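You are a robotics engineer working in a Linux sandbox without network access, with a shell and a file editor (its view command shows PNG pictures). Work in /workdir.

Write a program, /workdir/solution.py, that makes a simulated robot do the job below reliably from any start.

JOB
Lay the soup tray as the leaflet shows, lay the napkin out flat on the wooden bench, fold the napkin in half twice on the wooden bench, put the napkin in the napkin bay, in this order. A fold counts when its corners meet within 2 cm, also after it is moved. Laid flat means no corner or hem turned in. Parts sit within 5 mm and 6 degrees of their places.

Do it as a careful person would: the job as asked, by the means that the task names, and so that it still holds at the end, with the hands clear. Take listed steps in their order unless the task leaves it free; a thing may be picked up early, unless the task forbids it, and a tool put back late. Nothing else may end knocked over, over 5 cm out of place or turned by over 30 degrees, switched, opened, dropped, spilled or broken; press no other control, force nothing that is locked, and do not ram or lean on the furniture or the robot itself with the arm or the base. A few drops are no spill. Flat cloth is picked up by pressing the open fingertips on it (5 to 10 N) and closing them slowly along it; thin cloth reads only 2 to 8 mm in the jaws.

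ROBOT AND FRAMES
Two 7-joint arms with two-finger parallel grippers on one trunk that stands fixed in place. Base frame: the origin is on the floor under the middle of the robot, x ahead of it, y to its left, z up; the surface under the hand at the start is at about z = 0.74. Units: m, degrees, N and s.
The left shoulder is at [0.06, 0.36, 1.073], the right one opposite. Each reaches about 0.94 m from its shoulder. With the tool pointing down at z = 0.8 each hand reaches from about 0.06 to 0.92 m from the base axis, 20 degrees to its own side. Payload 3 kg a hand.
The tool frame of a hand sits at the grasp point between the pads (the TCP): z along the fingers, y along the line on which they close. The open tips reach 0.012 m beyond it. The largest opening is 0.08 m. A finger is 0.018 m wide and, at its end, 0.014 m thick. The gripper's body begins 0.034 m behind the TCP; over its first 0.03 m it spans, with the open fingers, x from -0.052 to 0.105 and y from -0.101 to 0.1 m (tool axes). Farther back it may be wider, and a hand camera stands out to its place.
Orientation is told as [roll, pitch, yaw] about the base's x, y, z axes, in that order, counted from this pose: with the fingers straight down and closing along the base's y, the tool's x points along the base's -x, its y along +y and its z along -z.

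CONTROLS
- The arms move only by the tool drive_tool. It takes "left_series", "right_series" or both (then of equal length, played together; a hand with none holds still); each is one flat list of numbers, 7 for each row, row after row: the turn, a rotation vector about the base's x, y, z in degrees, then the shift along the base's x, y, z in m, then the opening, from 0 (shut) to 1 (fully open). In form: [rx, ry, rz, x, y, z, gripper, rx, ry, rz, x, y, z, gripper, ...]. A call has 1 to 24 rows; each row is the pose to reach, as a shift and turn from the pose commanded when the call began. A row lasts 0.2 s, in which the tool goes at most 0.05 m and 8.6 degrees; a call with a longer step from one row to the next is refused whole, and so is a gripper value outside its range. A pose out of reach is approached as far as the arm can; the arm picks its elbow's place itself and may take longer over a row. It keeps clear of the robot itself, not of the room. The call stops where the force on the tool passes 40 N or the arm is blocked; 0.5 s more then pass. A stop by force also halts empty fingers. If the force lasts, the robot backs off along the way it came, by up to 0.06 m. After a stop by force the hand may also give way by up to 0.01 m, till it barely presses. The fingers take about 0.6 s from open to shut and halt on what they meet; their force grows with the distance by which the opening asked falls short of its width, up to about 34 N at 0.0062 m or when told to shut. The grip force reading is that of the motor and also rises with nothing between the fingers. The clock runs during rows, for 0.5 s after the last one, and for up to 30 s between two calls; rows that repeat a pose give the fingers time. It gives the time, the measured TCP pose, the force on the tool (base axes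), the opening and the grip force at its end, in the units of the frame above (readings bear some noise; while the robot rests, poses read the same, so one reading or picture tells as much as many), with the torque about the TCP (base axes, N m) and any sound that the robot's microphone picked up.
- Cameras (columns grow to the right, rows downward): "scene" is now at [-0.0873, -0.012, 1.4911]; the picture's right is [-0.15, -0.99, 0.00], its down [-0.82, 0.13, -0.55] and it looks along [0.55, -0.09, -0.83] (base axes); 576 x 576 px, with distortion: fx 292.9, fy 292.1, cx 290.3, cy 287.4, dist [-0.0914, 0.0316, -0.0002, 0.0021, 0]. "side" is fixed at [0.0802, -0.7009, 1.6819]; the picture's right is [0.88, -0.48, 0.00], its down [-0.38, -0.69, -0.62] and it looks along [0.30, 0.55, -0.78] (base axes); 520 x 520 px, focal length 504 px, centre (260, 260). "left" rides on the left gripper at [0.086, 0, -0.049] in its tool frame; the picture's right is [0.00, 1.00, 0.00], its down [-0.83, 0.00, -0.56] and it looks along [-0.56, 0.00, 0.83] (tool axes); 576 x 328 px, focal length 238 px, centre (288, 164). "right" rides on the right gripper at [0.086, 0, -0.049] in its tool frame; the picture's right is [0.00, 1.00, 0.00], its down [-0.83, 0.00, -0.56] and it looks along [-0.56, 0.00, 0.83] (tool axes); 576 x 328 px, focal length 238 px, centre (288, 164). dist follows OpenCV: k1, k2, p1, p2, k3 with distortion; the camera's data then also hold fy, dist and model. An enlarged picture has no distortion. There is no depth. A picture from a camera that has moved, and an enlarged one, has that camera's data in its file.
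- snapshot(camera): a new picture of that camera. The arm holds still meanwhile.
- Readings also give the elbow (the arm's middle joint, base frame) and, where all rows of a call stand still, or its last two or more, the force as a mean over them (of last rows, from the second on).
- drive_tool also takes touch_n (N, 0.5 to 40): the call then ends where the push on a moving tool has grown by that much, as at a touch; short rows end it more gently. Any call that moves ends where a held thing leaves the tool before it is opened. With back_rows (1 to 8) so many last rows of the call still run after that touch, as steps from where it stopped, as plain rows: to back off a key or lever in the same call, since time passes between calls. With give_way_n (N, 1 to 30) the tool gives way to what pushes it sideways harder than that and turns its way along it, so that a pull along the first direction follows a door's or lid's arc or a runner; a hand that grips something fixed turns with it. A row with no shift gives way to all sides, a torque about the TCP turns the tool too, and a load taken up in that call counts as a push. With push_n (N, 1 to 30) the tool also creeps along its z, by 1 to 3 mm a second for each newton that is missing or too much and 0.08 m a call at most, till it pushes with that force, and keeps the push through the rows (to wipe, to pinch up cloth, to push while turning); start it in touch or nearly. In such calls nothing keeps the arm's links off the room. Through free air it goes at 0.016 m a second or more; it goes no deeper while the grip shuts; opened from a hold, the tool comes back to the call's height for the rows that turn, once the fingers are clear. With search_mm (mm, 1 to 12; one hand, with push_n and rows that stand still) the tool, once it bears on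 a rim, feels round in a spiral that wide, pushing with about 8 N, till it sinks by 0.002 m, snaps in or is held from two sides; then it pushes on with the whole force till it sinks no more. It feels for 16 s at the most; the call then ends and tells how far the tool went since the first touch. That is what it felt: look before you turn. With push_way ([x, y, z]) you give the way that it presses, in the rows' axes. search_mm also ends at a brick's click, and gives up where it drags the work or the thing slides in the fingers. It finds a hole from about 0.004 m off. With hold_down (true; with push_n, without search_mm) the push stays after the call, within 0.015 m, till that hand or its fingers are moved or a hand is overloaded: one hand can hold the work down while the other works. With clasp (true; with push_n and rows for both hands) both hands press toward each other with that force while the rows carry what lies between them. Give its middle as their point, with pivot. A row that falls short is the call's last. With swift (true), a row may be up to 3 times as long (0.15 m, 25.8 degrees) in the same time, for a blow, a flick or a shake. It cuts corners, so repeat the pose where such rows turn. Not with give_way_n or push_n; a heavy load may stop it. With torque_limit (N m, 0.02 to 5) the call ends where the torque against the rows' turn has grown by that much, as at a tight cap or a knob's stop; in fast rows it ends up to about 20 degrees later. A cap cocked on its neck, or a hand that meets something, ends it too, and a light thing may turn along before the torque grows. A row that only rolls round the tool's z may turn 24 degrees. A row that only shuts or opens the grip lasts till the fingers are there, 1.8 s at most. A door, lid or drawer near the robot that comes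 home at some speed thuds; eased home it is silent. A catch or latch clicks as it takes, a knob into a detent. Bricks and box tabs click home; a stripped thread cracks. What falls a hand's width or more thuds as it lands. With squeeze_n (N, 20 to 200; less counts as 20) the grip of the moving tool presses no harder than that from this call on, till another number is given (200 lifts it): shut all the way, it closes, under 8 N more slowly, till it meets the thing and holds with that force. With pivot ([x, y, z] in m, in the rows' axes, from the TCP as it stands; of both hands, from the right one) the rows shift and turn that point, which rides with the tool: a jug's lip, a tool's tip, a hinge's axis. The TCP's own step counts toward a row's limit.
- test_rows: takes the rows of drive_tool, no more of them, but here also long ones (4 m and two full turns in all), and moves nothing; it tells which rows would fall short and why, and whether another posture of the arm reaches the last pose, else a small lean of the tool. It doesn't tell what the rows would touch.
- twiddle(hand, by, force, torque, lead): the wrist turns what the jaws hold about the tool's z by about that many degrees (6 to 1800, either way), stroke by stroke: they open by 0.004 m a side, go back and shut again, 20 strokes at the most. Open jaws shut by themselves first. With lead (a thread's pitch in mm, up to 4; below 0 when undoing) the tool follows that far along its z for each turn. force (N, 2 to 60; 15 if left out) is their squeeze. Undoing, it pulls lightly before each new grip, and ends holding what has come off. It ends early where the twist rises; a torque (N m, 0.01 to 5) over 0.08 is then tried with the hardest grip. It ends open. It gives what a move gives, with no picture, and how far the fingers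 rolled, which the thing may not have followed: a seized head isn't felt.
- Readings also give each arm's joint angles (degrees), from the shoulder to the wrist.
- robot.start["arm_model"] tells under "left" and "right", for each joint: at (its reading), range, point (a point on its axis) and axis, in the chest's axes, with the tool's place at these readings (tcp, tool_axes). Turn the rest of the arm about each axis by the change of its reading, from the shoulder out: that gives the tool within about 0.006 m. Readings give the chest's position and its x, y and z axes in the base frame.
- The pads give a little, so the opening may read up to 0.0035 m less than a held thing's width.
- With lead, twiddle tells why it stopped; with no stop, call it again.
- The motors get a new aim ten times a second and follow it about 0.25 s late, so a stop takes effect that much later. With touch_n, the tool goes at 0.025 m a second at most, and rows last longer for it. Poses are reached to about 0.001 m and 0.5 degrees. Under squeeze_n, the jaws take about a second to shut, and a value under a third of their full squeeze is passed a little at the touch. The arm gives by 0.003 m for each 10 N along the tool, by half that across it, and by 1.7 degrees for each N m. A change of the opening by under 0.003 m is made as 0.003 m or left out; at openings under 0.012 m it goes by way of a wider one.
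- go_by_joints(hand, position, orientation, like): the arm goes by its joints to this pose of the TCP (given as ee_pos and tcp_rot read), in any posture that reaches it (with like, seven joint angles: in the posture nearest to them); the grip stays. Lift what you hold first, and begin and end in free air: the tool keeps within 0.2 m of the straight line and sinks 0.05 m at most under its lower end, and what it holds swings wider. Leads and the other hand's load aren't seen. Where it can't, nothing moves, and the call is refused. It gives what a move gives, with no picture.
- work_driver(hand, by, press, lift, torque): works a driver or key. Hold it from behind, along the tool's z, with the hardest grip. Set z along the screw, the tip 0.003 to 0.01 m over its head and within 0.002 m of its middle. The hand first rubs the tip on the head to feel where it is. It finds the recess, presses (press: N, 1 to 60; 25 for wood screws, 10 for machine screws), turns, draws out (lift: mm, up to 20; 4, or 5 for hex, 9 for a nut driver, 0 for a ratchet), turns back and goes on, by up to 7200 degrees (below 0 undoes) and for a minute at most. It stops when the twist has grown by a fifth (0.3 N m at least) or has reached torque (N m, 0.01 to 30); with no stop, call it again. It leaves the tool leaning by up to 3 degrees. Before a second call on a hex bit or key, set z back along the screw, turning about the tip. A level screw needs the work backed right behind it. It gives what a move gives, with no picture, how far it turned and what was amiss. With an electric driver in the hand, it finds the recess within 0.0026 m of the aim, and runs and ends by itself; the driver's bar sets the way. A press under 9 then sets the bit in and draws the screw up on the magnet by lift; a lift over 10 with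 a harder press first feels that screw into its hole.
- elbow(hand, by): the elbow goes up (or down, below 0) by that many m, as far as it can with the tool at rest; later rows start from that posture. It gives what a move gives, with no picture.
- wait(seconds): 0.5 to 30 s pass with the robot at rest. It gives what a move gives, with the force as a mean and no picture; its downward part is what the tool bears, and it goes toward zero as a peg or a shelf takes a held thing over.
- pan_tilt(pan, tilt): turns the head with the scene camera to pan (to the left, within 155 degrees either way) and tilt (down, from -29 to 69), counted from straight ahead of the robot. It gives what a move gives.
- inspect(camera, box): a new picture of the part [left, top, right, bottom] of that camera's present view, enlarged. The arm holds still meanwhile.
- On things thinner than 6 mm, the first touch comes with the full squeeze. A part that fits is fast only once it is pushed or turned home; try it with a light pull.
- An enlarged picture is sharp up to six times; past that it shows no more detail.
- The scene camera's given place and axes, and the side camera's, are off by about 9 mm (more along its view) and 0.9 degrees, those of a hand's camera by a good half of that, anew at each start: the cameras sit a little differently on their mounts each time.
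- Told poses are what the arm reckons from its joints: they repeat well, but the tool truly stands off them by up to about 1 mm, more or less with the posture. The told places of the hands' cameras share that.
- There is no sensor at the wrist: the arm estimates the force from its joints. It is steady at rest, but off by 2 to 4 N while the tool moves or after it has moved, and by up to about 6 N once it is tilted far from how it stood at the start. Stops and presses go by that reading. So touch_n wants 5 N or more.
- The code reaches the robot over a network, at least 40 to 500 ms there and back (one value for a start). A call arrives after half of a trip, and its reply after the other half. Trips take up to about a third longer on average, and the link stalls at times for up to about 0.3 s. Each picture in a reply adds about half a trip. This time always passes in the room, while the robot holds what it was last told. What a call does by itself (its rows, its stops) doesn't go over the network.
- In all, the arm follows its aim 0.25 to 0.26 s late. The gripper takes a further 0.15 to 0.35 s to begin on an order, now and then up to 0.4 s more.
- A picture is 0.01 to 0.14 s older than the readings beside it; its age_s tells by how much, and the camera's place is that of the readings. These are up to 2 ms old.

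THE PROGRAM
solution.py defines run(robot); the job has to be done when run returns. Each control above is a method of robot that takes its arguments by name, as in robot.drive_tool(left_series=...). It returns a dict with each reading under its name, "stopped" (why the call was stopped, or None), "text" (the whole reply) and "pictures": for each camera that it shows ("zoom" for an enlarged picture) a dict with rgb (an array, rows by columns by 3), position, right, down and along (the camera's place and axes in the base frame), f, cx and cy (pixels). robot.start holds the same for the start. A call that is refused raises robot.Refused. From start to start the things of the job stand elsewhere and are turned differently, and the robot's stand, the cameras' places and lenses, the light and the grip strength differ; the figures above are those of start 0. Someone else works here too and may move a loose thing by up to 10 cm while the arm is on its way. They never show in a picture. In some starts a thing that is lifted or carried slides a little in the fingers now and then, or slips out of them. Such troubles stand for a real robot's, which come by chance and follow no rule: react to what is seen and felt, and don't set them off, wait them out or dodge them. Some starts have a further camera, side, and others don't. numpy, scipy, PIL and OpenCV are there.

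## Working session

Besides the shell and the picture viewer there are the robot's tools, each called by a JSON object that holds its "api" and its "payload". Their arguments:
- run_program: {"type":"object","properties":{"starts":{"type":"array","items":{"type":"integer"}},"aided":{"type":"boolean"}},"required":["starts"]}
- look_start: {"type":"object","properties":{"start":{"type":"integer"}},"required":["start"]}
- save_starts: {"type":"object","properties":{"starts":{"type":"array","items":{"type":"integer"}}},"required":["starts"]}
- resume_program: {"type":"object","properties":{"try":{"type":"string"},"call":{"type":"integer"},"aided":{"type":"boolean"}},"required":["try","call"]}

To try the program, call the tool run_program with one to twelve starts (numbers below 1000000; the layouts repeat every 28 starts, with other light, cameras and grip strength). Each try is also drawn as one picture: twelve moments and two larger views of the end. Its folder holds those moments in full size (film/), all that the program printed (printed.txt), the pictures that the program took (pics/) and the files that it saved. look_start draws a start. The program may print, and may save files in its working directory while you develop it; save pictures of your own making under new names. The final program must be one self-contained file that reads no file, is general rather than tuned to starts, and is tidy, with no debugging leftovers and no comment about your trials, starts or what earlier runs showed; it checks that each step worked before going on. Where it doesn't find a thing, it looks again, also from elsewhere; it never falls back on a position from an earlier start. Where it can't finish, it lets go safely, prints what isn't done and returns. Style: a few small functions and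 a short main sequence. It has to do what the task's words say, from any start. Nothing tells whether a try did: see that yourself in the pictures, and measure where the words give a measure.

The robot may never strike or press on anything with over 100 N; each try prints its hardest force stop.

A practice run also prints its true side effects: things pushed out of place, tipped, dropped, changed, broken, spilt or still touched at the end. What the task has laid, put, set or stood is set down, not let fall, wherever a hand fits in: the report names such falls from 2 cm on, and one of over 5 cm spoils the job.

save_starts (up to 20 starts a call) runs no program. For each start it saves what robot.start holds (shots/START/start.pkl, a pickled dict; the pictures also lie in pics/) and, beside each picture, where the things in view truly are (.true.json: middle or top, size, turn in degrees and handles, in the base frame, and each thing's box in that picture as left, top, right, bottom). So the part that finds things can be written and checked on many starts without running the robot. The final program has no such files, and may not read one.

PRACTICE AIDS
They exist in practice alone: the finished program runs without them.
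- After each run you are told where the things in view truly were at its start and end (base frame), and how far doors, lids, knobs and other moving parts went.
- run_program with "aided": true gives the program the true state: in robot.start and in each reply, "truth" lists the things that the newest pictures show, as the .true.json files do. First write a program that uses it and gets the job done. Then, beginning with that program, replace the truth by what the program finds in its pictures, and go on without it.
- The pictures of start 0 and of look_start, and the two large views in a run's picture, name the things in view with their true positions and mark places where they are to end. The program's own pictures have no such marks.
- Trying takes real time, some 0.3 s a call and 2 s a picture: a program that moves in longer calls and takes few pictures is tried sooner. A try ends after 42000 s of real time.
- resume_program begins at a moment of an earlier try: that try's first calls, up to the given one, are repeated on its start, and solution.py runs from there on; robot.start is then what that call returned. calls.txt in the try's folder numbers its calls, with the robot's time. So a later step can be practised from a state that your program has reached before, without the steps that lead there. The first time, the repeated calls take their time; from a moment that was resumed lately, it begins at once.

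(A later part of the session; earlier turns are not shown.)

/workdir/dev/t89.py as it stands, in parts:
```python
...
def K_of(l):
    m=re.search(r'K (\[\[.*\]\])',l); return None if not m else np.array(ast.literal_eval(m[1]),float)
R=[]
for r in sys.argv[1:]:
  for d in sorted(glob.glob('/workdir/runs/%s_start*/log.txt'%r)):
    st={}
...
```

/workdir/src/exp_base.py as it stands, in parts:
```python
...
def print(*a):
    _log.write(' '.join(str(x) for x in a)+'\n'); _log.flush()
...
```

```bash
cd /workdir; cat > dev/t90.py <<'EOF'
"""fold 2: what the aim explains of the top pair's offset"""
import sys,re,glob,ast,numpy as np
np.set_printoptions(suppress=True,precision=1,linewidth=200)
def K_of(l):
    m=re.search(r'K (\[\[.*\]\])',l); return None if not m else np.array(ast.literal_eval(m[1]),float)
R=[]
for r in sys.argv[1:]:
  for d in sorted(glob.glob('/workdir/runs/%s_start*/log.txt'%r)):
    st={}
    for l in open(d,errors='ignore'):
        if m:=re.search(r'\(l \[(\S+) (\S+) (\S+)\] \[(\S+) (\S+) (\S+)\]',l): p=np.array([float(x) for x in m.groups()]); p[:3]*=1000
        if l.startswith('STAGE 0'): st={}
        if l.startswith('STAGE 1'): st={'on':1}
        if not st.get('on'): continue
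        if l.startswith(' sheet') and 'face' not in st: st['K']=K_of(l)
        if l.startswith('edge'): st['C']=np.array([float(x) for x in re.search(r'\[(.*)\]',l)[1].split()]).reshape(4,2)*1000; st['jut']=1000*float(l.split()[1])
        if l.startswith('  face'): st['face']=K_of(l); st['p0']=p; st['w']=float(l.split()[1][1:])*1000
        if l.startswith('  turned'): st['p1']=p
        if l.startswith('STAGE 2'):
            st['on']=0; Q=K_of(l); K=st['K']; C=st['C']
            if Q is None or K is None or 'p1' not in st: continue
            left=np.argsort(-K[:,1])[:2]; right=np.argsort(-K[:,1])[2:]
            b=(C[:1:-1]-C[:2]).sum(0); b/=np.linalg.norm(b); o=np.array([-b[1],b[0]]); sg=np.sign((K[:,:2].mean(0)-C.mean(0))@o); o*=sg
            off=Q[left,:2].mean(0)-Q[right,:2].mean(0); run=st['p1'][:2]-st['p0'][:2]
            aim=(K[left,:2].mean(0)+run-K[right,:2].mean(0))@o
            ends=(C[[0,3]] if sg>0 else C[[1,2]])
            eL=(ends[0]-K[left,:2].mean(0)); eR=ends[1]-K[right,:2].mean(0)
            row=[off@o,aim,off@o-aim,eL@o,eR@o,(ends[0]-ends[1])@o, off@b,(st['p1'][:2]-K[right,:2].mean(0))@b,(st['p0'][:2]-st['face'][left,:2].mean(0))@b,eR@b,st['jut'],st['w'],Q[left,2].max()-741,(K[left,:2].mean(0)-st['p0'][:2])@o]
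            R.append(row); print('%-8s'%d.split('/')[-2].replace('_start','_'),' '.join('%5.1f'%x for x in row))
R=np.array(R); print('         off_o   aim resid   eLo   eRo  edge off_b  endp depth   eRb   jut     w     z aside'); print('mean    ',' '.join('%5.1f'%x for x in R.mean(0))); print('sd      ',' '.join('%5.1f'%x for x in R.std(0)))
for k in (0,6,12): print('corr %-3d'%k,' '.join('%5.2f'%np.corrcoef(R[:,k],R[:,j])[0,1] for j in range(R.shape[1])))
EOF
python dev/t90.py 113; python dev/t90.py 112
```

```text
113_100   -1.0  -2.2   1.2   2.6   1.7  -0.0  -6.5 -16.4  11.1   2.3  20.5   2.2   9.0  59.5
113_100   -8.0  -7.1  -0.9   4.5  -2.1   0.0   7.5 -13.9  14.7   3.8  20.4   2.2   4.0  58.0
113_101  -12.5 -10.2  -2.3   8.6  -0.6  -0.0   6.0 -17.7  11.4   2.4  21.8   2.2  14.0  53.7
113_101   -5.9  -5.8  -0.1   5.5  -0.6  -0.1   5.1 -15.7  10.8   0.2  20.0   2.5   3.0  57.4
113_103    4.5   2.5   1.9   1.7   4.8  -0.0  -2.5 -16.8  14.1   2.6  21.8   2.4   5.0  60.6
113_103   -1.0  -0.7  -0.3   4.1   3.7   0.0   2.5 -14.7  15.0   4.7  21.7   2.4   5.0  58.4
113_103    2.5   0.7   1.8   2.0   3.6  -0.0  -6.0 -17.4   9.2  -0.4  20.7   2.4  16.0  60.7
113_104   -3.0  -2.8  -0.2   1.5  -1.3   0.0  -1.5 -14.6  12.6   3.3  20.2   2.4   3.0  61.3
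113_104   -2.5  -3.7   1.2   3.3   0.2   0.0   0.5 -15.4  11.2   2.7  20.9   2.6   3.0  59.3
113_104    0.0   1.4  -1.3   0.5   1.6  -0.0   4.5 -15.1  11.8   4.3  20.4   2.4   8.0  62.6
113_85    -2.0  -3.0   1.0   1.5   0.0   0.0   6.5 -16.3  13.4   1.7  20.8   2.4   5.0  60.7
113_87     1.5   1.6  -0.1  -2.3  -0.6   0.0   4.5 -15.8  13.0   2.9  20.4   2.2   8.0  65.3
113_87     2.5   0.1   2.4   0.5   2.0   0.1  -6.0 -17.1  12.3   3.5  22.1   2.3   7.0  61.7
113_88    -1.5   0.6  -2.1   2.0   2.8   0.0   2.5 -18.5   8.7   0.5  20.0   2.1  10.0  60.8
113_90    -3.5  -3.9   0.4   3.1  -0.4  -0.0   1.5 -15.6  10.5   4.8  20.9   2.2  10.0  59.7
113_92     0.0  -0.6   0.6   2.4   3.2  -0.0  -5.0 -16.9  12.6   1.1  21.8   2.3   5.0  59.6
113_92     1.5   1.1   0.4   2.3   2.8  -0.0   1.0 -15.8  10.1   2.7  19.8   2.3   7.0  60.9
113_92    -1.0  -0.8  -0.2   1.4   1.5  -0.0   3.5 -17.6  11.0  -0.2  21.3   2.3   5.0  61.2
113_94     4.5   0.8   3.6  -1.2   0.9  -0.1   2.5 -15.7  10.4   0.7  19.9   2.3   6.0  63.7
113_94     0.5  -1.8   2.3   0.3  -1.8   0.1   3.5 -17.5  10.6   1.7  22.8   2.3   8.0  62.7
113_96     2.0  -1.0   3.0   1.4   0.7   0.0   2.0 -15.2  12.1   1.5  19.4   2.6   3.0  61.6
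         off_o   aim resid   eLo   eRo  edge off_b  endp depth   eRb   jut     w     z aside
mean      -1.1  -1.6   0.6   2.2   1.1  -0.0   1.2 -16.2  11.7   2.2  20.8   2.3   6.9  60.4
sd         4.0   3.1   1.5   2.3   1.9   0.0   4.2   1.2   1.6   1.5   0.9   0.1   3.4   2.4
corr 0    1.00  0.93  0.70 -0.82  0.56  0.14 -0.49 -0.12 -0.09 -0.17 -0.04  0.20 -0.09  0.80
corr 6   -0.49 -0.42 -0.44  0.19 -0.57 -0.14  1.00  0.26  0.17  0.10 -0.20 -0.05 -0.18 -0.13
corr 12  -0.09 -0.02 -0.20  0.14  0.17  0.09 -0.18 -0.56 -0.51 -0.12  0.17 -0.51  1.00 -0.13
112_61    -4.1  -1.6  -2.5   4.9   3.6   0.0  -2.9 -23.3  11.0   1.2  22.2   2.4  13.0  57.8
112_61    -2.1  -2.0  -0.2   2.9   3.0   0.0  -2.9 -19.9  11.6   3.9  21.7   2.4   7.0  58.6
112_63    -2.5  -2.7   0.2   0.9  -1.5   0.0   0.5 -19.8   9.6   2.3  20.1   2.2   3.0  61.8
112_67    -3.0  -2.6  -0.4  -0.5  -2.0  -0.0  -0.6 -20.2   9.5   2.1  19.9   2.3   6.0  62.7
112_70     0.5   0.2   0.3   3.0   4.4  -0.1  -9.5 -24.8   7.4  -0.9  20.8   2.2   7.0  59.3
112_74    -2.1  -2.8   0.7   4.2   2.4  -0.0  -6.5 -25.5   8.9  -1.7  21.5   2.3   9.0  58.3
112_74     0.3  -0.8   1.1   1.5   2.0   0.0  -8.0 -23.3   6.5  -1.0  21.5   2.6   9.0  60.8
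112_77    -2.0  -2.6   0.6   4.9   2.0  -0.0   0.0 -21.5  11.9   1.5  20.8   2.2   8.0  58.2
112_77    -4.0  -3.9  -0.1   1.1  -1.6  -0.0  -8.0 -23.2   9.4  -2.1  21.0   2.2  12.0  61.4
112_78    -4.5  -0.9  -3.6   1.7   1.4   0.0 -19.0 -22.2  11.4   1.2  21.4   2.2   7.0  60.8
112_80     1.5  -0.0   1.5  -0.9   0.8   0.0  -3.0 -21.5  11.4   1.5  21.9   2.5   8.0  63.1
112_82    -3.5  -3.2  -0.4   3.3   1.2  -0.0  -6.0 -24.0  10.0   1.5  21.9   2.6  10.0  59.2
         off_o   aim resid   eLo   eRo  edge off_b  endp depth   eRb   jut     w     z aside
mean      -2.1  -1.9  -0.2   2.2   1.3  -0.0  -5.5 -22.4   9.9   0.8  21.2   2.3   8.2  60.2
sd         1.9   1.2   1.4   1.9   2.0   0.0   5.2   1.8   1.6   1.7   0.7   0.1   2.6   1.8
corr 0    1.00  0.67  0.75 -0.27  0.29 -0.08  0.17 -0.07 -0.38 -0.14  0.05  0.31 -0.25  0.23
corr 6    0.17 -0.32  0.51  0.00 -0.24  0.16  1.00  0.47  0.19  0.42 -0.28  0.10 -0.17  0.01
corr 12  -0.25 -0.17 -0.18  0.41  0.28 -0.07 -0.17 -0.58  0.02 -0.46  0.66  0.32  1.00 -0.40
```

```bash
cd /workdir; cat > /tmp/s.py <<'EOF'
import sys,io,contextlib,itertools,numpy as np
def get(r):
    sys.argv=['',r]; g={}
    with contextlib.redirect_stdout(io.StringIO()): exec(open('/workdir/dev/t89.py').read(),g)
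    return np.concatenate([np.zeros((len(g['R']),2,1,3)),g['R'].reshape(-1,2,3,3)],2)
A=get('113'); B=get('112'); B[:,:,2:,1]+=6.2
F=[]
for K,top,way in [([[552,24,747],[555,24,748],[558,21,748],[555,16,749]],(2,3),89),([[543,-16,747],[550,-16,747],[550,-16,748],[541,-16,747]],(1,2),92),([[459,20,748],[456,19,747],[470,4,756],[463,16,758]],(2,3),90),([[495,78,749],[493,81,748],[487,80,748],[483,82,748]],(0,1),93),([[420,72,747],[413,76,748],[415,79,747],[413,73,753]],(0,3),90),([[447,49,752],[448,51,751],[439,55,751],[437,57,747]],(0,1),85),([[473,79,753],[479,73,757],[482,66,757],[467,80,752]],(1,2),83),([[556,-107,748],[552,-101,747],[559,-110,752],[559,-108,748]],(2,3),84),([[563,32,748],[562,34,749],[562,34,753],[559,31,747]],(1,2),103),([[465,10,747],[468,5,749],[466,2,750],[460,9,747]],(1,2),83),([[414,92,760],[396,98,747],[404,98,748],[412,97,747]],(0,3),101),([[471,83,764],[461,92,746],[473,80,759],[471,79,758]],(0,3),15)]:
    K=np.array(K,float); K=K[[k for k in range(4) if k not in top]+list(top)]; w=np.radians(way); F.append(K@np.array([[np.cos(w),np.sin(w),0],[np.sin(w),-np.cos(w),0],[0,0,1]]).T)
E=np.concatenate([A[:,1],np.array(F),B[:,1]]); Q=np.concatenate([A[:,0],B[:,0]])
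def gaps(E,do,db,z=1):
    E=E.copy(); E[:,2:,0]+=do; E[:,2:,1]+=db; E[...,2]*=z
    return np.linalg.norm(E[:,:,None]-E[:,None],axis=3).max((1,2))
for do in (0,2,3,4,5):
    print(do,' | '.join('%.1f %d %d q%d'%(np.sqrt((gaps(E,do,db)**2).mean()),(gaps(E,do,db)>=17).sum(),(gaps(E,do,db)>=20).sum(),(gaps(Q,do,db)>=20).sum()) for db in (0,-2,-3,-4,-5,-6)))
print(np.sort(gaps(E,4,-4)).round()[::-1][:14],np.sort(gaps(E,4,-4,0.3)).round()[::-1][:14],np.sort(gaps(Q,4,-4)).round()[::-1][:10],len(E))
EOF
python /tmp/s.py
```

```text
0 14.7 12 7 q1 | 13.9 10 5 q2 | 13.6 9 5 q2 | 13.4 8 6 q3 | 13.4 8 4 q4 | 13.4 7 4 q4
2 14.0 10 7 q1 | 13.1 8 4 q1 | 12.8 8 4 q3 | 12.6 7 4 q3 | 12.5 7 4 q4 | 12.5 7 4 q4
3 13.8 8 4 q1 | 12.9 8 4 q1 | 12.5 8 3 q3 | 12.3 7 4 q3 | 12.2 7 4 q4 | 12.2 6 4 q5
4 13.7 8 3 q0 | 12.7 8 4 q1 | 12.4 7 3 q3 | 12.1 7 4 q4 | 12.0 6 4 q4 | 12.0 5 4 q5
5 13.6 8 3 q0 | 12.6 7 3 q1 | 12.3 7 3 q2 | 12.0 6 4 q3 | 11.9 5 4 q3 | 11.9 5 4 q5
[23. 23. 22. 20. 19. 17. 17. 16. 15. 15. 13. 13. 11. 11.] [22. 19. 18. 17. 15. 15. 14. 13. 13. 11. 11. 10. 10. 10.] [21. 21. 20. 20. 19. 18. 17. 16. 16. 14.] 44
```

```bash
cd /workdir && ls && wc -l part/* && cat part/85_folding.py
```

```text
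__pycache__
build.py
dev
final_111.py
final_115.py
mk.sh
part
part_068
part_072
part_073
part_081
part_083
part_097
part_101
part_111
part_113
part_115
pics
runs
shots
solution.py
src
start0
tools
view
view001.pkl
    73 part/10_basics.py
    98 part/20_views.py
   171 part/25_arms.py
   129 part/30_tray.py
    93 part/40_ware.py
   163 part/45_find.py
   250 part/50_bench.py
   228 part/60_laying.py
   141 part/70_napkin.py
   317 part/80_holding.py
   296 part/82_spreading.py
   204 part/85_folding.py
    40 part/90_main.py
  2203 total


# ---------------------------------------------------------------- folding the napkin

# A folded napkin is taken by its faces where it juts out over the bench's left edge, ASIDE from its corners.
JUT, ASIDE = 0.023, 0.063
# The way of the fold from hanging free to lying: how far it is from its end, how high, and how far the hands lean.
DRAPE = [(0.215, 0.165, 38), (0.195, 0.137, 38), (0.15, 0.124, 38), (0.11, 0.095, 38), (0.07, 0.06, 38), (0.04, 0.035, 38), (0, 0.035, 38)]


def drape(end):
    return [end.poses(PLEAT + FOOT - back, z, tilt) for back, z, tilt in DRAPE]


def plan_fold(bench, corners, last):
    """The middle line by which the flat napkin is best taken, rather the one that halves the hem held last, and where it is to end."""
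    def cost(end):
        middle = end.middle - SIDE / 4 * towards(end.way)
        is_clear = is_free(bench, relief, on_tray([*middle, end.way], box((-0.09, -0.155, 0), (0.085, 0.155, 0), 0.03)), 0.008)
        sliding, way = effort(relief, {"left": fingertips(middle + 0.08 * towards(end.line), 0.014, tool(0))}), drape(end)
        leaning = max(abs(rotation[2, 0]) for poses in way for _, rotation in poses.values())
        return (max(awkwardness(relief, poses) for poses in way) + crossing(end, PLEAT + FOOT) / 2 + sliding + 20 * leaning
                + abs(end.line - 90) / 4 + 8 * (bench.left - middle[1]) + 100 * (not is_clear))

    relief, holds = bench.relief(), creases(corners)
    hold = min(holds, key=lambda hold: hold_effort(relief, hold) + (6 * (towards(hold.line) @ towards(last.line)) ** 2 if last else 0))
    ends = [Hold((x, bench.left - y), line, side, hold.half) for x in np.arange(0.51, 0.68, 0.02) for y in np.arange(0.17, 0.33, 0.03)
            for line in (70, 80, 90) for side in (-1, 1)]
    end = min(ends, key=cost)
    note("fold 1", str(hold), hold_effort(relief, hold), str(end), cost(end), "last", str(last))  # DEV
    return next(other for other in holds if other.side == end.side and abs(other.line - hold.line) < 1), end


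def fold_once(bench, sheet, last):
    """Lift the flat napkin by its middle line and lay it down with both halves together.

    Returns the strip and the way that its open edge faces.
    """
    arms, (hold, end) = bench.arms, plan_fold(bench, sheet.corners(90), last)
    hover(bench, hold.astride(0.045), GAPE)
    hold = take(arms, hold, np.zeros(2))
    end = hold.to(end.middle, end.line)
    carry(arms, hold, end, PLEAT + FOOT - DRAPE[0][0], *DRAPE[0][1:])
    stopped = arms.go(*drape(end)[1:], step=0.02, hold=1)
    note_cloth(arms, "draped")  # DEV
    require(not stopped and holding(arms) == list(HANDS), "the napkin could not be laid down folded")
    let_slip(bench, {hand: position - 0.03 * rotation[:, 2] for hand, (position, rotation) in drape(end)[-1].items()})
    strip = look_at_napkin(bench, end.middle - SIDE / 4 * towards(end.way), 0.3)
    note("strip", sides_of(strip.corners(end.line)), strip.share)  # DEV
    note_fold(1)  # DEV
    is_even = np.all(abs(sides_of(strip.corners(end.line)) - [SIDE, SIDE / 2, SIDE, SIDE / 2]) < 0.014)
    require(is_even and strip.is_smooth(), "the first fold is not even")
    return strip, end.way + 180


def slide(bench, start, end, spin):
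    """Press the open left fingertips on the napkin and draw it along, turning it by spin."""
    arms = bench.arms
    hover(bench, {"left": fingertips(start, 0.014, tool(-spin / 2))}, 0.05)
    press(arms, ["left"])
    z = arms.pose("left")[0][2]
    arms.go({"left": (at(end, z), tool(spin / 2))}, rows=int(max(distance(start, end) / 0.012, abs(spin) / 4)) + 1, hold=2, push_n=7)
    withdraw(bench)


def bring_to_edge(bench, sheet, way):
    """Slide the napkin till its side that faces way juts out. Returns its corners, those of that side first and as if level."""
    corners = sheet.corners(way + 90)
    lengths = sides_of(corners)[[3, 1], None]
    nearest, farthest = np.interp(bench.left, (0.54, 0.69), (0.53, 0.44)), np.interp(bench.left, (0.59, 0.69), (0.6, 0.48))
    for _ in range(6):
        along = unit((corners[:2] - corners[:1:-1]).sum(0))
        corners[:2] = corners[:1:-1] + lengths * along
        front, spin = corners[:2].mean(0), (270 - heading(along)) % 360 - 180
        note("edge", front[1] - bench.left, spin, corners)  # DEV
        if abs(front[1] - bench.left - JUT) < 0.004 and abs(spin) < 7 and front[0] < farthest + 0.02:
            return corners
        start = front - 0.07 * along
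        end = np.array([np.clip(start[0], nearest, farthest), bench.left + JUT - 0.07])
        slide(bench, start, end, spin)
        corners = look_at_napkin(bench, end + [0, 0.07 - lengths.mean() / 2], 0.2 + lengths.mean() / 2.3).corners(180)
    raise Unfinished("the napkin could not be brought to the bench's edge")


def take_by_faces(bench, corners, side, aside):
    """Grip the drooping side from below and above, near its far (side 1) or near corner. Returns where the fingertips are."""
    arms, along = bench.arms, unit((corners[:2] - corners[:1:-1]).sum(0))
    way, xy = heading(along), corners[int(side < 0)] + side * aside * unit(corners[1] - corners[0])
    xy += along * (bench.left + 0.0025 - xy[1]) / along[1]

    def jaws(out, z, opening):
        return {"left": (*fingertips(xy + (out - opening / 4) * along, z + 0.433 * opening, tool(way - 90), way, 60), opening)}

    bench.travel("left", *jaws(0.08, 0.07, 0.07)["left"])
    stopped = (arms.go(jaws(0.06, -0.028, 0.07), jaws(0.003, -0.028, 0.07), step=0.03, hold=1)
               or arms.go(jaws(0.001, -0.002, 0.04), jaws(0, 0, 0.008), rows=4))
    if not stopped:
        arms.shut(["left"])
    note_snap(arms, "face", None, ["left"])  # DEV
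    if stopped or holding(arms) != ["left"] or arms.width("left") > 0.0045:
        arms.go({"left": (None, None, 0.07)}, rows=3, hold=1)
        arms.go({"left": (arms.pose("left")[0] + at(0.06 * along, 0),)}, jaws(0.08, 0.07, 0.07), step=0.02)
        raise Unfinished("the fingers missed the napkin or crumpled it")
    return xy


def let_slip(bench, away):
    """Open the fingers wide under the napkin's edge and draw each hand away to its position."""
    bench.arms.go({hand: (None, None, GAPE) for hand in away}, rows=4, hold=2)
    note_cloth(bench.arms, "open")  # DEV
    bench.arms.go({hand: (position,) for hand, position in away.items()}, step=0.012, hold=1)
    withdraw(bench)


def fold_again(bench, strip, side):
    """Take the strip's left end by its faces and roll it over onto its right end."""
    arms, corners = bench.arms, bring_to_edge(bench, strip, 90)
    start, back = take_by_faces(bench, corners, side, ASIDE), unit((corners[:1:-1] - corners[:2]).sum(0))
    way, end = heading(back), 2 * (corners.mean(0) - start) @ back - 0.005
    arc = [fingertips(start + run * back, z, tool(way + 90), way, tilt) for run, z, tilt in (
        (0.01, 0.02, -56), (0.04, 0.04, -25), (0.09, 0.045, -10), (0.14, 0.04, -5), (end - 0.04, 0.03, 0), (end - 0.01, 0.02, 5),
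        (end, 0.018, 15), (end, 0.022, 25))]
    note("arc", bench.relief().crowding(hand_points(GAPE) @ arc[-1][1].T + arc[-1][0]))  # DEV
    stopped = arms.go(*({"left": pose} for pose in arc), step=0.02, hold=1)
    note_snap(arms, "turned", None, ["left"])  # DEV
    require(not stopped and holding(arms) == ["left"], "the napkin could not be turned over")
    let_slip(bench, {"left": arc[-1][0] - 0.03 * arc[-1][1][:, 2]})
    quarter = look_at_napkin(bench, corners.mean(0) + SIDE / 4 * back, 0.26)
    note("quarter", sides_of(quarter.corners(90)), quarter.share)  # DEV
    note_fold(2)  # DEV
    require(np.all(abs(sides_of(quarter.corners(90)) - SIDE / 2) < 0.012) and quarter.is_smooth(), "the second fold is not even")
    return quarter


def plan_bay(bench, hang, aside):
    """The poses that lay the napkin into the bay, same side up, and leave it; it hangs so far below the fingers, so far to one side."""
    def poses(way, tilt):
        end = on_tray(bench.tray, BAY) + (hang - SIDE / 4 - 0.01) * towards(way) + 0.75 * aside * towards(way - 90)
        steps = [(-hang - 0.008, 0.27), (-hang - 0.008, hang + 0.02), (-hang, hang - 0.002), (-hang / 2 + 0.012, hang / 2 + 0.022),
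                 (0, 0.025 + max(tilt, 0) / 2000), (0.045, 0.055)]
        return [fingertips(end + run * towards(way), z + FLOOR - BENCH, tool(way - 90), way, tilt) for run, z in steps]

    def cost(option):
        way = poses(*option)
        strained = max(strain("left", *pose) for pose in way[1:])
        crowding = max(relief.crowding(hand_points(GAPE) @ rotation.T + position) for position, rotation in way[2:])
        return crowding + 1.5 * strained ** 2 + 40 * max(strained - 0.9, 0) + (40 - option[1]) / 5

    relief = bench.relief()
    options = list(itertools.product(bench.tray[2] + np.arange(0, 360, 90), (40, 33, 26, 18, 10, 0, -12)))
    note("bay", min(options, key=cost), min(map(cost, options)))  # DEV
    return poses(*min(options, key=cost))


def put_in_bay(bench, quarter, side):
    """Take the folded napkin by its faces next to its corners, and lay it into the bay."""
    arms, corners = bench.arms, bring_to_edge(bench, quarter, 90 - 90 * side)
    bench.follow_tray("left", bench.view("left", bench.tray, 0.34, heading(at(bench.tray, 0) - SHOULDER["left"]), 10))
    start = take_by_faces(bench, corners, side, 0.045)
    way = heading((corners[:2] - corners[:1:-1]).sum(0))
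    poses = plan_bay(bench, (start - corners[2:].mean(0)) @ towards(way), (start - corners.mean(0)) @ towards(way - 90))
    lift = [fingertips(start - back * towards(way), z, tool(way - 90), way, tilt)
            for back, z, tilt in ((0.005, 0.03, 50), (0.08, 0.12, 15), (0.12, 0.27, 0))]
    arms.go(*({"left": pose} for pose in lift), step=0.025)
    bench.travel("left", *eased("left", *poses[0]))
    note_cloth(arms, "over bay")  # DEV
    stopped = arms.go({"left": poses[1]}, step=0.035, hold=3) or arms.go(*({"left": pose} for pose in poses[2:-1]), step=0.015, hold=1)
    note_snap(arms, "in bay", None, ["left"])  # DEV
    require(not stopped and holding(arms) == ["left"], "the napkin could not be carried")
    let_slip(bench, {"left": poses[-1][0]})


def check_bay(bench):
    """See that the napkin lies folded within its bay."""
    sheet = look_at_napkin(bench, on_tray(bench.tray, BAY), 0.26)
    corners, reach = sheet.corners(bench.tray[2]), abs(in_tray(bench.tray, sheet.outline) - BAY).max()
    note("laid", sides_of(corners), reach)  # DEV
    note_fold(3)  # DEV
    note_quarter(bench, corners)  # DEV
    is_square = 0.09 < sides_of(corners).min() and sides_of(corners).max() < 0.19
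    require(reach < 0.11 and is_square and sheet.is_smooth(0.65), "the napkin did not come to lie well in its bay")


def serve_napkin(bench):
    """Spread, fold and put away the napkin; whatever does not come out well is begun anew."""
    squares, near = survey(bench), (0.8, bench.left - 0.2)
    bench.travel("right", *STANDBY)
    for _ in range(6):
        sheet, last = spread(bench, squares, near)
        report(bench, "The napkin lies flat.")
        note_fold(0)  # DEV
        try:
            strip, way = fold_once(bench, sheet, last)
            side = np.sign(towards(way)[0])
            bench.rest("right")
            put_in_bay(bench, fold_again(bench, strip, side), side)
            check_bay(bench)
            return bench.rest("left")
        except Unfinished as trouble:
            report(bench, f"Spreading the napkin anew, because {trouble}.")
            note("TROUBLE", trouble)  # DEV
            withdraw(bench)
            near = sheet.middle
    raise Unfinished("the napkin could not be folded evenly")
```

```bash
cd /workdir && cat dev/cloth_run.py && cat dev/hooks.py && cat build.py && cat part/90_main.py
```

```text
import re as _re
def start_no(robot):
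    m=_re.search(r'start(\d+)',_os.getcwd())
    key=tuple(np.round(robot.start['left_ee_pos'],3))
    return int(m[1]) if m else _STARTS.get(key,0)
def setup(robot):
    _D['watch']=True
    bench=Bench(Arms(robot))
    robot.pan_tilt(pan=22,tilt=52)
    bench.rest("right"); bench.find_tray("left"); bench.find_edges(); bench.rest("left")
    bench.find_tray("right"); bench.find_leaflet(); bench.travel("right",*STANDBY)
    for step in LAYING: bench.pieces.append(place_of(bench,step))
    _pickle.dump(dict(tray=bench.tray,leaflet=bench.leaflet,front=bench.front,left=bench.left,mount=bench.arms.mount,wood=bench.arms.wood),open('bench.pkl','wb'))
    return bench
_look=look_at_napkin
def look_at_napkin(bench,xy,span=0.42):
    sheet=_look(bench,xy,span)
    if span<0.35 and sheet.share<0.6:
        p=sheet.view.project(np.c_[sheet.outline,np.full(len(sheet.outline),BENCH+.005)]); a,b=p.min(0)-12,p.max(0)+12
        with contextlib.suppress(Exception): bench.arms.look('left',[int(max(a[0],0)),int(max(a[1],0)),int(min(b[0],576)),int(min(b[1],328))]); note('  zoom',_D['n'])
    return sheet
def run(robot):
    global PLEAT,FOOT
    s=start_no(robot); note('start',s,_os.getcwd())
    _D['limit']=1250; _D['snaps']=('in bay',)
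    bench=setup(robot)
    try:
        while _D['sim']<_D['limit']-330: serve_napkin(bench); note('DONE')
    except Unfinished as trouble: note('UNFINISHED',trouble)
    except Exception:
        import traceback; note('CRASH',traceback.format_exc())
_ORDER=[0,1,3,5,7,11,12,13,15,20,21,22]
_STARTS={(0.496, 0.175, 1.02): 0, (0.518, 0.177, 1.041): 1, (0.601, 0.231, 1.052): 2, (0.539, 0.196, 1.068): 3, (0.577, 0.224, 1.039): 4, (0.5, 0.152, 0.999): 5, (0.602, 0.341, 1.073): 6, (0.406, 0.056, 1.067): 7, (0.508, 0.179, 1.046): 8, (0.632, 0.28, 1.065): 9, (0.546, 0.287, 1.076): 10, (0.437, 0.278, 1.038): 11, (0.613, 0.281, 1.048): 12, (0.541, 0.272, 1.045): 13, (0.594, 0.186, 0.999): 14, (0.601, 0.212, 1.014): 15, (0.477, 0.274, 1.029): 16, (0.605, 0.242, 1.035): 17, (0.596, 0.336, 0.978): 18, (0.629, 0.187, 1.016): 19, (0.54, 0.174, 1.031): 20, (0.581, 0.255, 1.047): 21, (0.65, 0.253, 1.061): 22, (0.619, 0.213, 0.978): 23, (0.637, 0.162, 1.003): 24, (0.577, 0.165, 1.036): 25, (0.564, 0.221, 0.999): 26, (0.492, 0.18, 1.069): 27}


# ---- dev hooks
import time as _time, pickle as _pickle, os as _os
np.set_printoptions(suppress=True, precision=4, linewidth=200)
_KIND={'straw bowl stand':'stand','clay soup bowl':'bowl','soup bowl lid':'lid','sauce dish':'dish','cork coaster':'coaster','red clay tumbler':'tumbler','salt shaker':'shaker'}
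_D={'log':None,'truth':[],'n':0,'t0':_time.time(),'sim':0,'calls':0}
def _fmt(x):
    if isinstance(x,(float,np.floating)): return '%.4g'%x
    if isinstance(x,(tuple,list)): return '('+' '.join(_fmt(y) for y in x)+')'
    if isinstance(x,np.ndarray): return '['+' '.join(_fmt(y) for y in np.round(x.astype(float),4).ravel())+']'
    return str(x)
def note(*a):
    line=' '.join(_fmt(x) for x in a)
    if _os.environ.get('OFFLINE'):
        if _os.environ['OFFLINE']=='1': print(line)
        return
    if _D['log'] is None: _D['log']=open('log.txt','a')
    _D['log'].write(line+'\n'); _D['log'].flush()
def note_move(arms,path,origin,options):
    s=arms.state; _D['sim']=s['time_s']
    note('  go t=%.1f r=%d'%(s['time_s'],_time.time()-_D['t0']),s['stopped'] or '',options or '',*[(h[0],np.array(s[h+'_ee_pos']),np.array(s[h+'_tcp_rot']),'err',round(1000*np.linalg.norm(s[h+'_ee_pos']-origin[h][0]),1),np.array(s[h+'_contact_force']),s[h+'_gripper_width'],s[h+'_grip_force']) for h in path])
def note_view(arms,hand,reply,view):
    _D['n']+=1; _D['truth']=reply.get('truth') or []
    note('  view',_D['n'],hand,np.array(arms.state[hand+'_joint angles']))
    pic=dict(view.picture); pic['rgb']=cv2.imencode('.png',pic['rgb'])[1]
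    pic.update(tcp=arms.pose(hand),width=arms.width(hand),mount=arms.mount[hand],wood=arms.wood[hand],truth=_D['truth'],hand=hand)
    _pickle.dump(pic,open('view%03d.pkl'%_D['n'],'wb'))
def _true(piece):
    T=[t for t in _D['truth'] if _KIND.get(t['name'])==piece.kind]
    if not T: return ''
    t=min(T,key=lambda t:distance(t['centre'],piece.middle))
    return 'true err %s tilt %s'%(_fmt(((piece.middle-t['centre'])*1000).round(1)),t['tilt'])
def note_piece(tag,piece,before=None):
    note(' ',tag,piece.kind,piece.middle,'tilt %.1f m %.2f c %.2f'%(piece.tilt(),piece.match,getattr(piece,'colour',-1)),'' if before is None else ('moved',((piece.middle-before.middle)*1000).round(1)),_true(piece))
def note_tray(tag,tray,quality,mount=None):
    T=[t for t in _D['truth'] if t['name']=='soup tray']
    note(' ',tag,tray,'q %.2f'%quality,'' if mount is None else np.r_[np.degrees(mount[:3]),mount[3:]*1000].round(2),T and (T[0]['centre'],T[0]['yaw']))
def note_leaflet(L):
    T=[t for t in _D['truth'] if 'leaflet' in t['name']]
    note('  leaflet',L,T and L-np.r_[T[0]['centre'][:2]-.0965*towards(T[0]['yaw']+90),T[0]['yaw']+90])
def note_held(arms,held,seen):
    s=seen.within(*arms.pose('right')); T=[t for t in _D['truth'] if _KIND.get(t['name'])==held.kind]
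    p,R=arms.pose('right')
    tr=T and ((min((np.array(t['centre']) for t in T),key=lambda c:distance(c,seen.middle))-p)@R-held.middle)*1000
    note('  held',held.kind,'seen-model',((s.middle-held.middle)*1000).round(1),'turn %.1f m %.2f'%(angle(s.axis,held.axis),seen.match),'true-model',tr if len(T)==0 else tr.round(1))
def _nap():
    T=[t for t in _D['truth'] if t['name']=='napkin']
    if not T: return 'napkin unseen'
    K=np.array(T[0]['own_corners']); _D['K']=K
    d=[int(round(1000*np.linalg.norm(K[i]-K[j]))) for i,j in ((0,1),(1,2),(2,3),(3,0),(0,2),(1,3))]
    return 'NAP open %.2f top %.3f d %s K %s'%(T[0]['lies_open'],T[0]['top_z'],d,(K*1000).round().astype(int).tolist())
def note_sheet(sheet):
    note(' sheet v%d share %.3f whole %d'%(_D['n'],sheet.share,sheet.whole),sheet.middle,_nap())
def note_cloth(arms,tag):
    if not _D.get('watch'): return note(' ',tag,[arms.width(h) for h in HANDS])
    r=arms.robot.snapshot(camera='scene'); _D['truth']=r.get('truth') or []
    note(' ',tag,[arms.width(h) for h in HANDS],_nap())
def _snap(arms,tag,cams):
    _D['k']=_D.get('k',0)+1
    for c in cams:
        r=arms.robot.snapshot(camera=c); cv2.imwrite('s%03d_%s_%s.jpg'%(_D['k'],tag.replace(' ','_'),c[0]),r['pictures'][c]['rgb'][...,::-1])
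def _off(hold):
    K=_D['K']; out=[]
    for h,c in hold.corners().items():
        k=K[np.argsort(np.linalg.norm(K[:,:2]-c,axis=1))[:2]]
        out.append([(int(1000*(q[:2]-c)@towards(hold.way)),int(1000*(q[:2]-c)@towards(hold.line)),int(1000*(q[2]-BENCH))) for q in k if distance(q,c)<0.1])
    return out
def note_snap(arms,tag,end=None,cams=HANDS):
    if _D.get('watch') and tag in _D.get('snaps',()): _snap(arms,tag,cams)
    if tag in ('low','down') and tag not in _D.get('snaps',()): return
    note_cloth(arms,tag)
    if end is not None and 'K' in _D and _D.get('watch'): note('  OFF',_off(end))
def note_corners(hold,corners):
    _nap(); K=_D.get('K')
    note('  corners',*[None if c is None else ('moved',((c-e)*1000).round(0),'err',None if K is None else ((c-K[np.linalg.norm(K[:,:2]-c,axis=1).argmin(),:2])*1000).round(0)) for c,e in zip(corners,hold.corners().values())])
def note_fold(n):
    note('STAGE',n,'t=%d'%_D['sim'],_nap())
def note_strip(bench,end):
    if not _D.get('watch'): return
    arms=bench.arms
    arms.go({h:(at(arms.pose(h)[0],BENCH+0.06),) for h in HANDS})
    arms.go(end.wider(-0.025).astride(0.07),hold=1)
    for h in HANDS: bench.look(h)
    note('STRIPVIEWS',_D['n']-1,_D['n'],str(end),_nap())
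def note_quarter(bench,corners):
    if not _D.get('watch') or 'K' not in _D: return
    c=corners[np.linalg.norm(corners-np.median(_D['K'],0)[:2],axis=1).argmin()]
    with contextlib.suppress(Unfinished):
        v=bench.view('left',c,0.2,30 if c[1]<-0.05 else 0,5); p=v.project(np.array([at(c+0.07*towards(a),FLOOR+.01) for a in range(0,360,45)]))
        bench.arms.look('left',[int(x) for x in np.clip([p.min(0),p.max(0)],0,(576,328)).ravel()]); note('  cornerzoom',_D['n'],_nap())
def enough_lays():
    _D['flats']=_D.get('flats',0)+1; note('FLAT',_D['flats'])
    return _D['flats']>=_D.get('want',1) or _D['sim']>_D.get('limit',1e9)-130

def note_step(bench,name):
    note('STEP',name,'t=%d'%_D['sim'])
    if name.startswith('lay the tray'): _pickle.dump(dict(tray=bench.tray,leaflet=bench.leaflet,front=bench.front,left=bench.left,mount=bench.arms.mount,wood=bench.arms.wood),open('bench.pkl','wb'))
def note_ears(corners,gaps):
    _nap(); K=_D.get('K')
    note('EARS v%d'%_D['n'],[(round(1000*g,1),None if K is None else int(1000*np.linalg.norm(K[:,:2]-c,axis=1).min())) for c,g in zip(corners,gaps)])
def note_ear(view,xy,tip,gap,out):
    _nap(); K=_D.get('K'); e=view.eye-at(xy,BENCH); s=''
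    if K is not None:
        j=np.linalg.norm(K[:,:2]-xy,axis=1).argmin()
        s='K%d z%.0f in%.0f across%.0f short%.0f'%(j,1000*(K[j,2]-BENCH),1000*(tip-K[j,:2])@out,1000*np.cross(out,tip-K[j,:2]),303-500*sum(np.linalg.norm(K[j]-K[(j+i)%4]) for i in (1,3)))
    note('EAR v%d gap %.1f out%.0f'%(_D['n'],1000*gap,np.degrees(np.arctan2(e[:2]@out,e[2]))),s,'vs quad',((tip-xy)*1000).round(0))
"""python build.py [final] [extra.py]: join part/*.py into solution.py"""
import glob,sys
src=''.join(open(f).read() for f in sorted(glob.glob('/workdir/part/*.py')))
if 'final' in sys.argv: src=''.join(l for l in src.splitlines(True) if not l.rstrip().endswith('# DEV'))
else:
    src+=open('/workdir/dev/hooks.py').read()
    for f in sys.argv[1:]: src+='\n\n'+open(f).read()
compile(src,'solution.py','exec'); open('/workdir/solution.py','w').write(src); print(len(src.splitlines()),'lines')
import dis,builtins,types
def _codes(c):
    yield c
    for k in c.co_consts:
        if isinstance(k,types.CodeType): yield from _codes(k)
top=compile(src,'solution.py','exec')
made={i.argval for c in _codes(top) for i in dis.get_instructions(c) if i.opname in('STORE_NAME','STORE_GLOBAL')}|set(dir(builtins))
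bad={(i.argval,c.co_name) for c in _codes(top) for i in dis.get_instructions(c) if i.opname in('LOAD_GLOBAL','LOAD_NAME') and i.argval not in made}
print('UNDEFINED',bad) if bad else print('names ok')


# ---------------------------------------------------------------- the job

def look_round(bench):
    """Find the tray with each hand's camera, the bench's edges, the leaflet and the tableware."""
    bench.rest("right")
    bench.find_tray("left")
    bench.find_edges()
    bench.rest("left")
    bench.find_tray("right")
    bench.find_leaflet()
    bench.find_pieces(WARE)


def stand_clear(bench):
    """Set down whatever is still held and take both hands away."""
    arms = bench.arms
    if bench.held:
        descend(arms, "right", at(arms.pose("right")[0], BENCH + 0.012), arms.pose("right")[1])
        let_go(arms, min(WIDTHS[bench.held.kind] + 0.009, FULLY_OPEN))
        bench.held = None
    for step in (withdraw, lambda bench: bench.rest("right"), lambda bench: bench.rest("left")):
        with contextlib.suppress(Unfinished):
            step(bench)


def run(robot):
    bench = Bench(Arms(robot))
    steps = [(look_round, "find the things"), (lay_tray, "lay the tray"),
             (serve_napkin, "lay the napkin flat, fold it twice and put it in its bay"), (check_tray, "check the tray once more")]
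    try:
        while steps:
            steps[0][0](bench)
            note_step(bench, steps[0][1])  # DEV
            report(bench, f"Done: {steps.pop(0)[1]}.")
    except (Unfinished, robot.Refused) as trouble:
        report(bench, f"Stopped, because {trouble}. Not done: {'; '.join(name for _, name in steps)}.")
    finally:
        stand_clear(bench)
```

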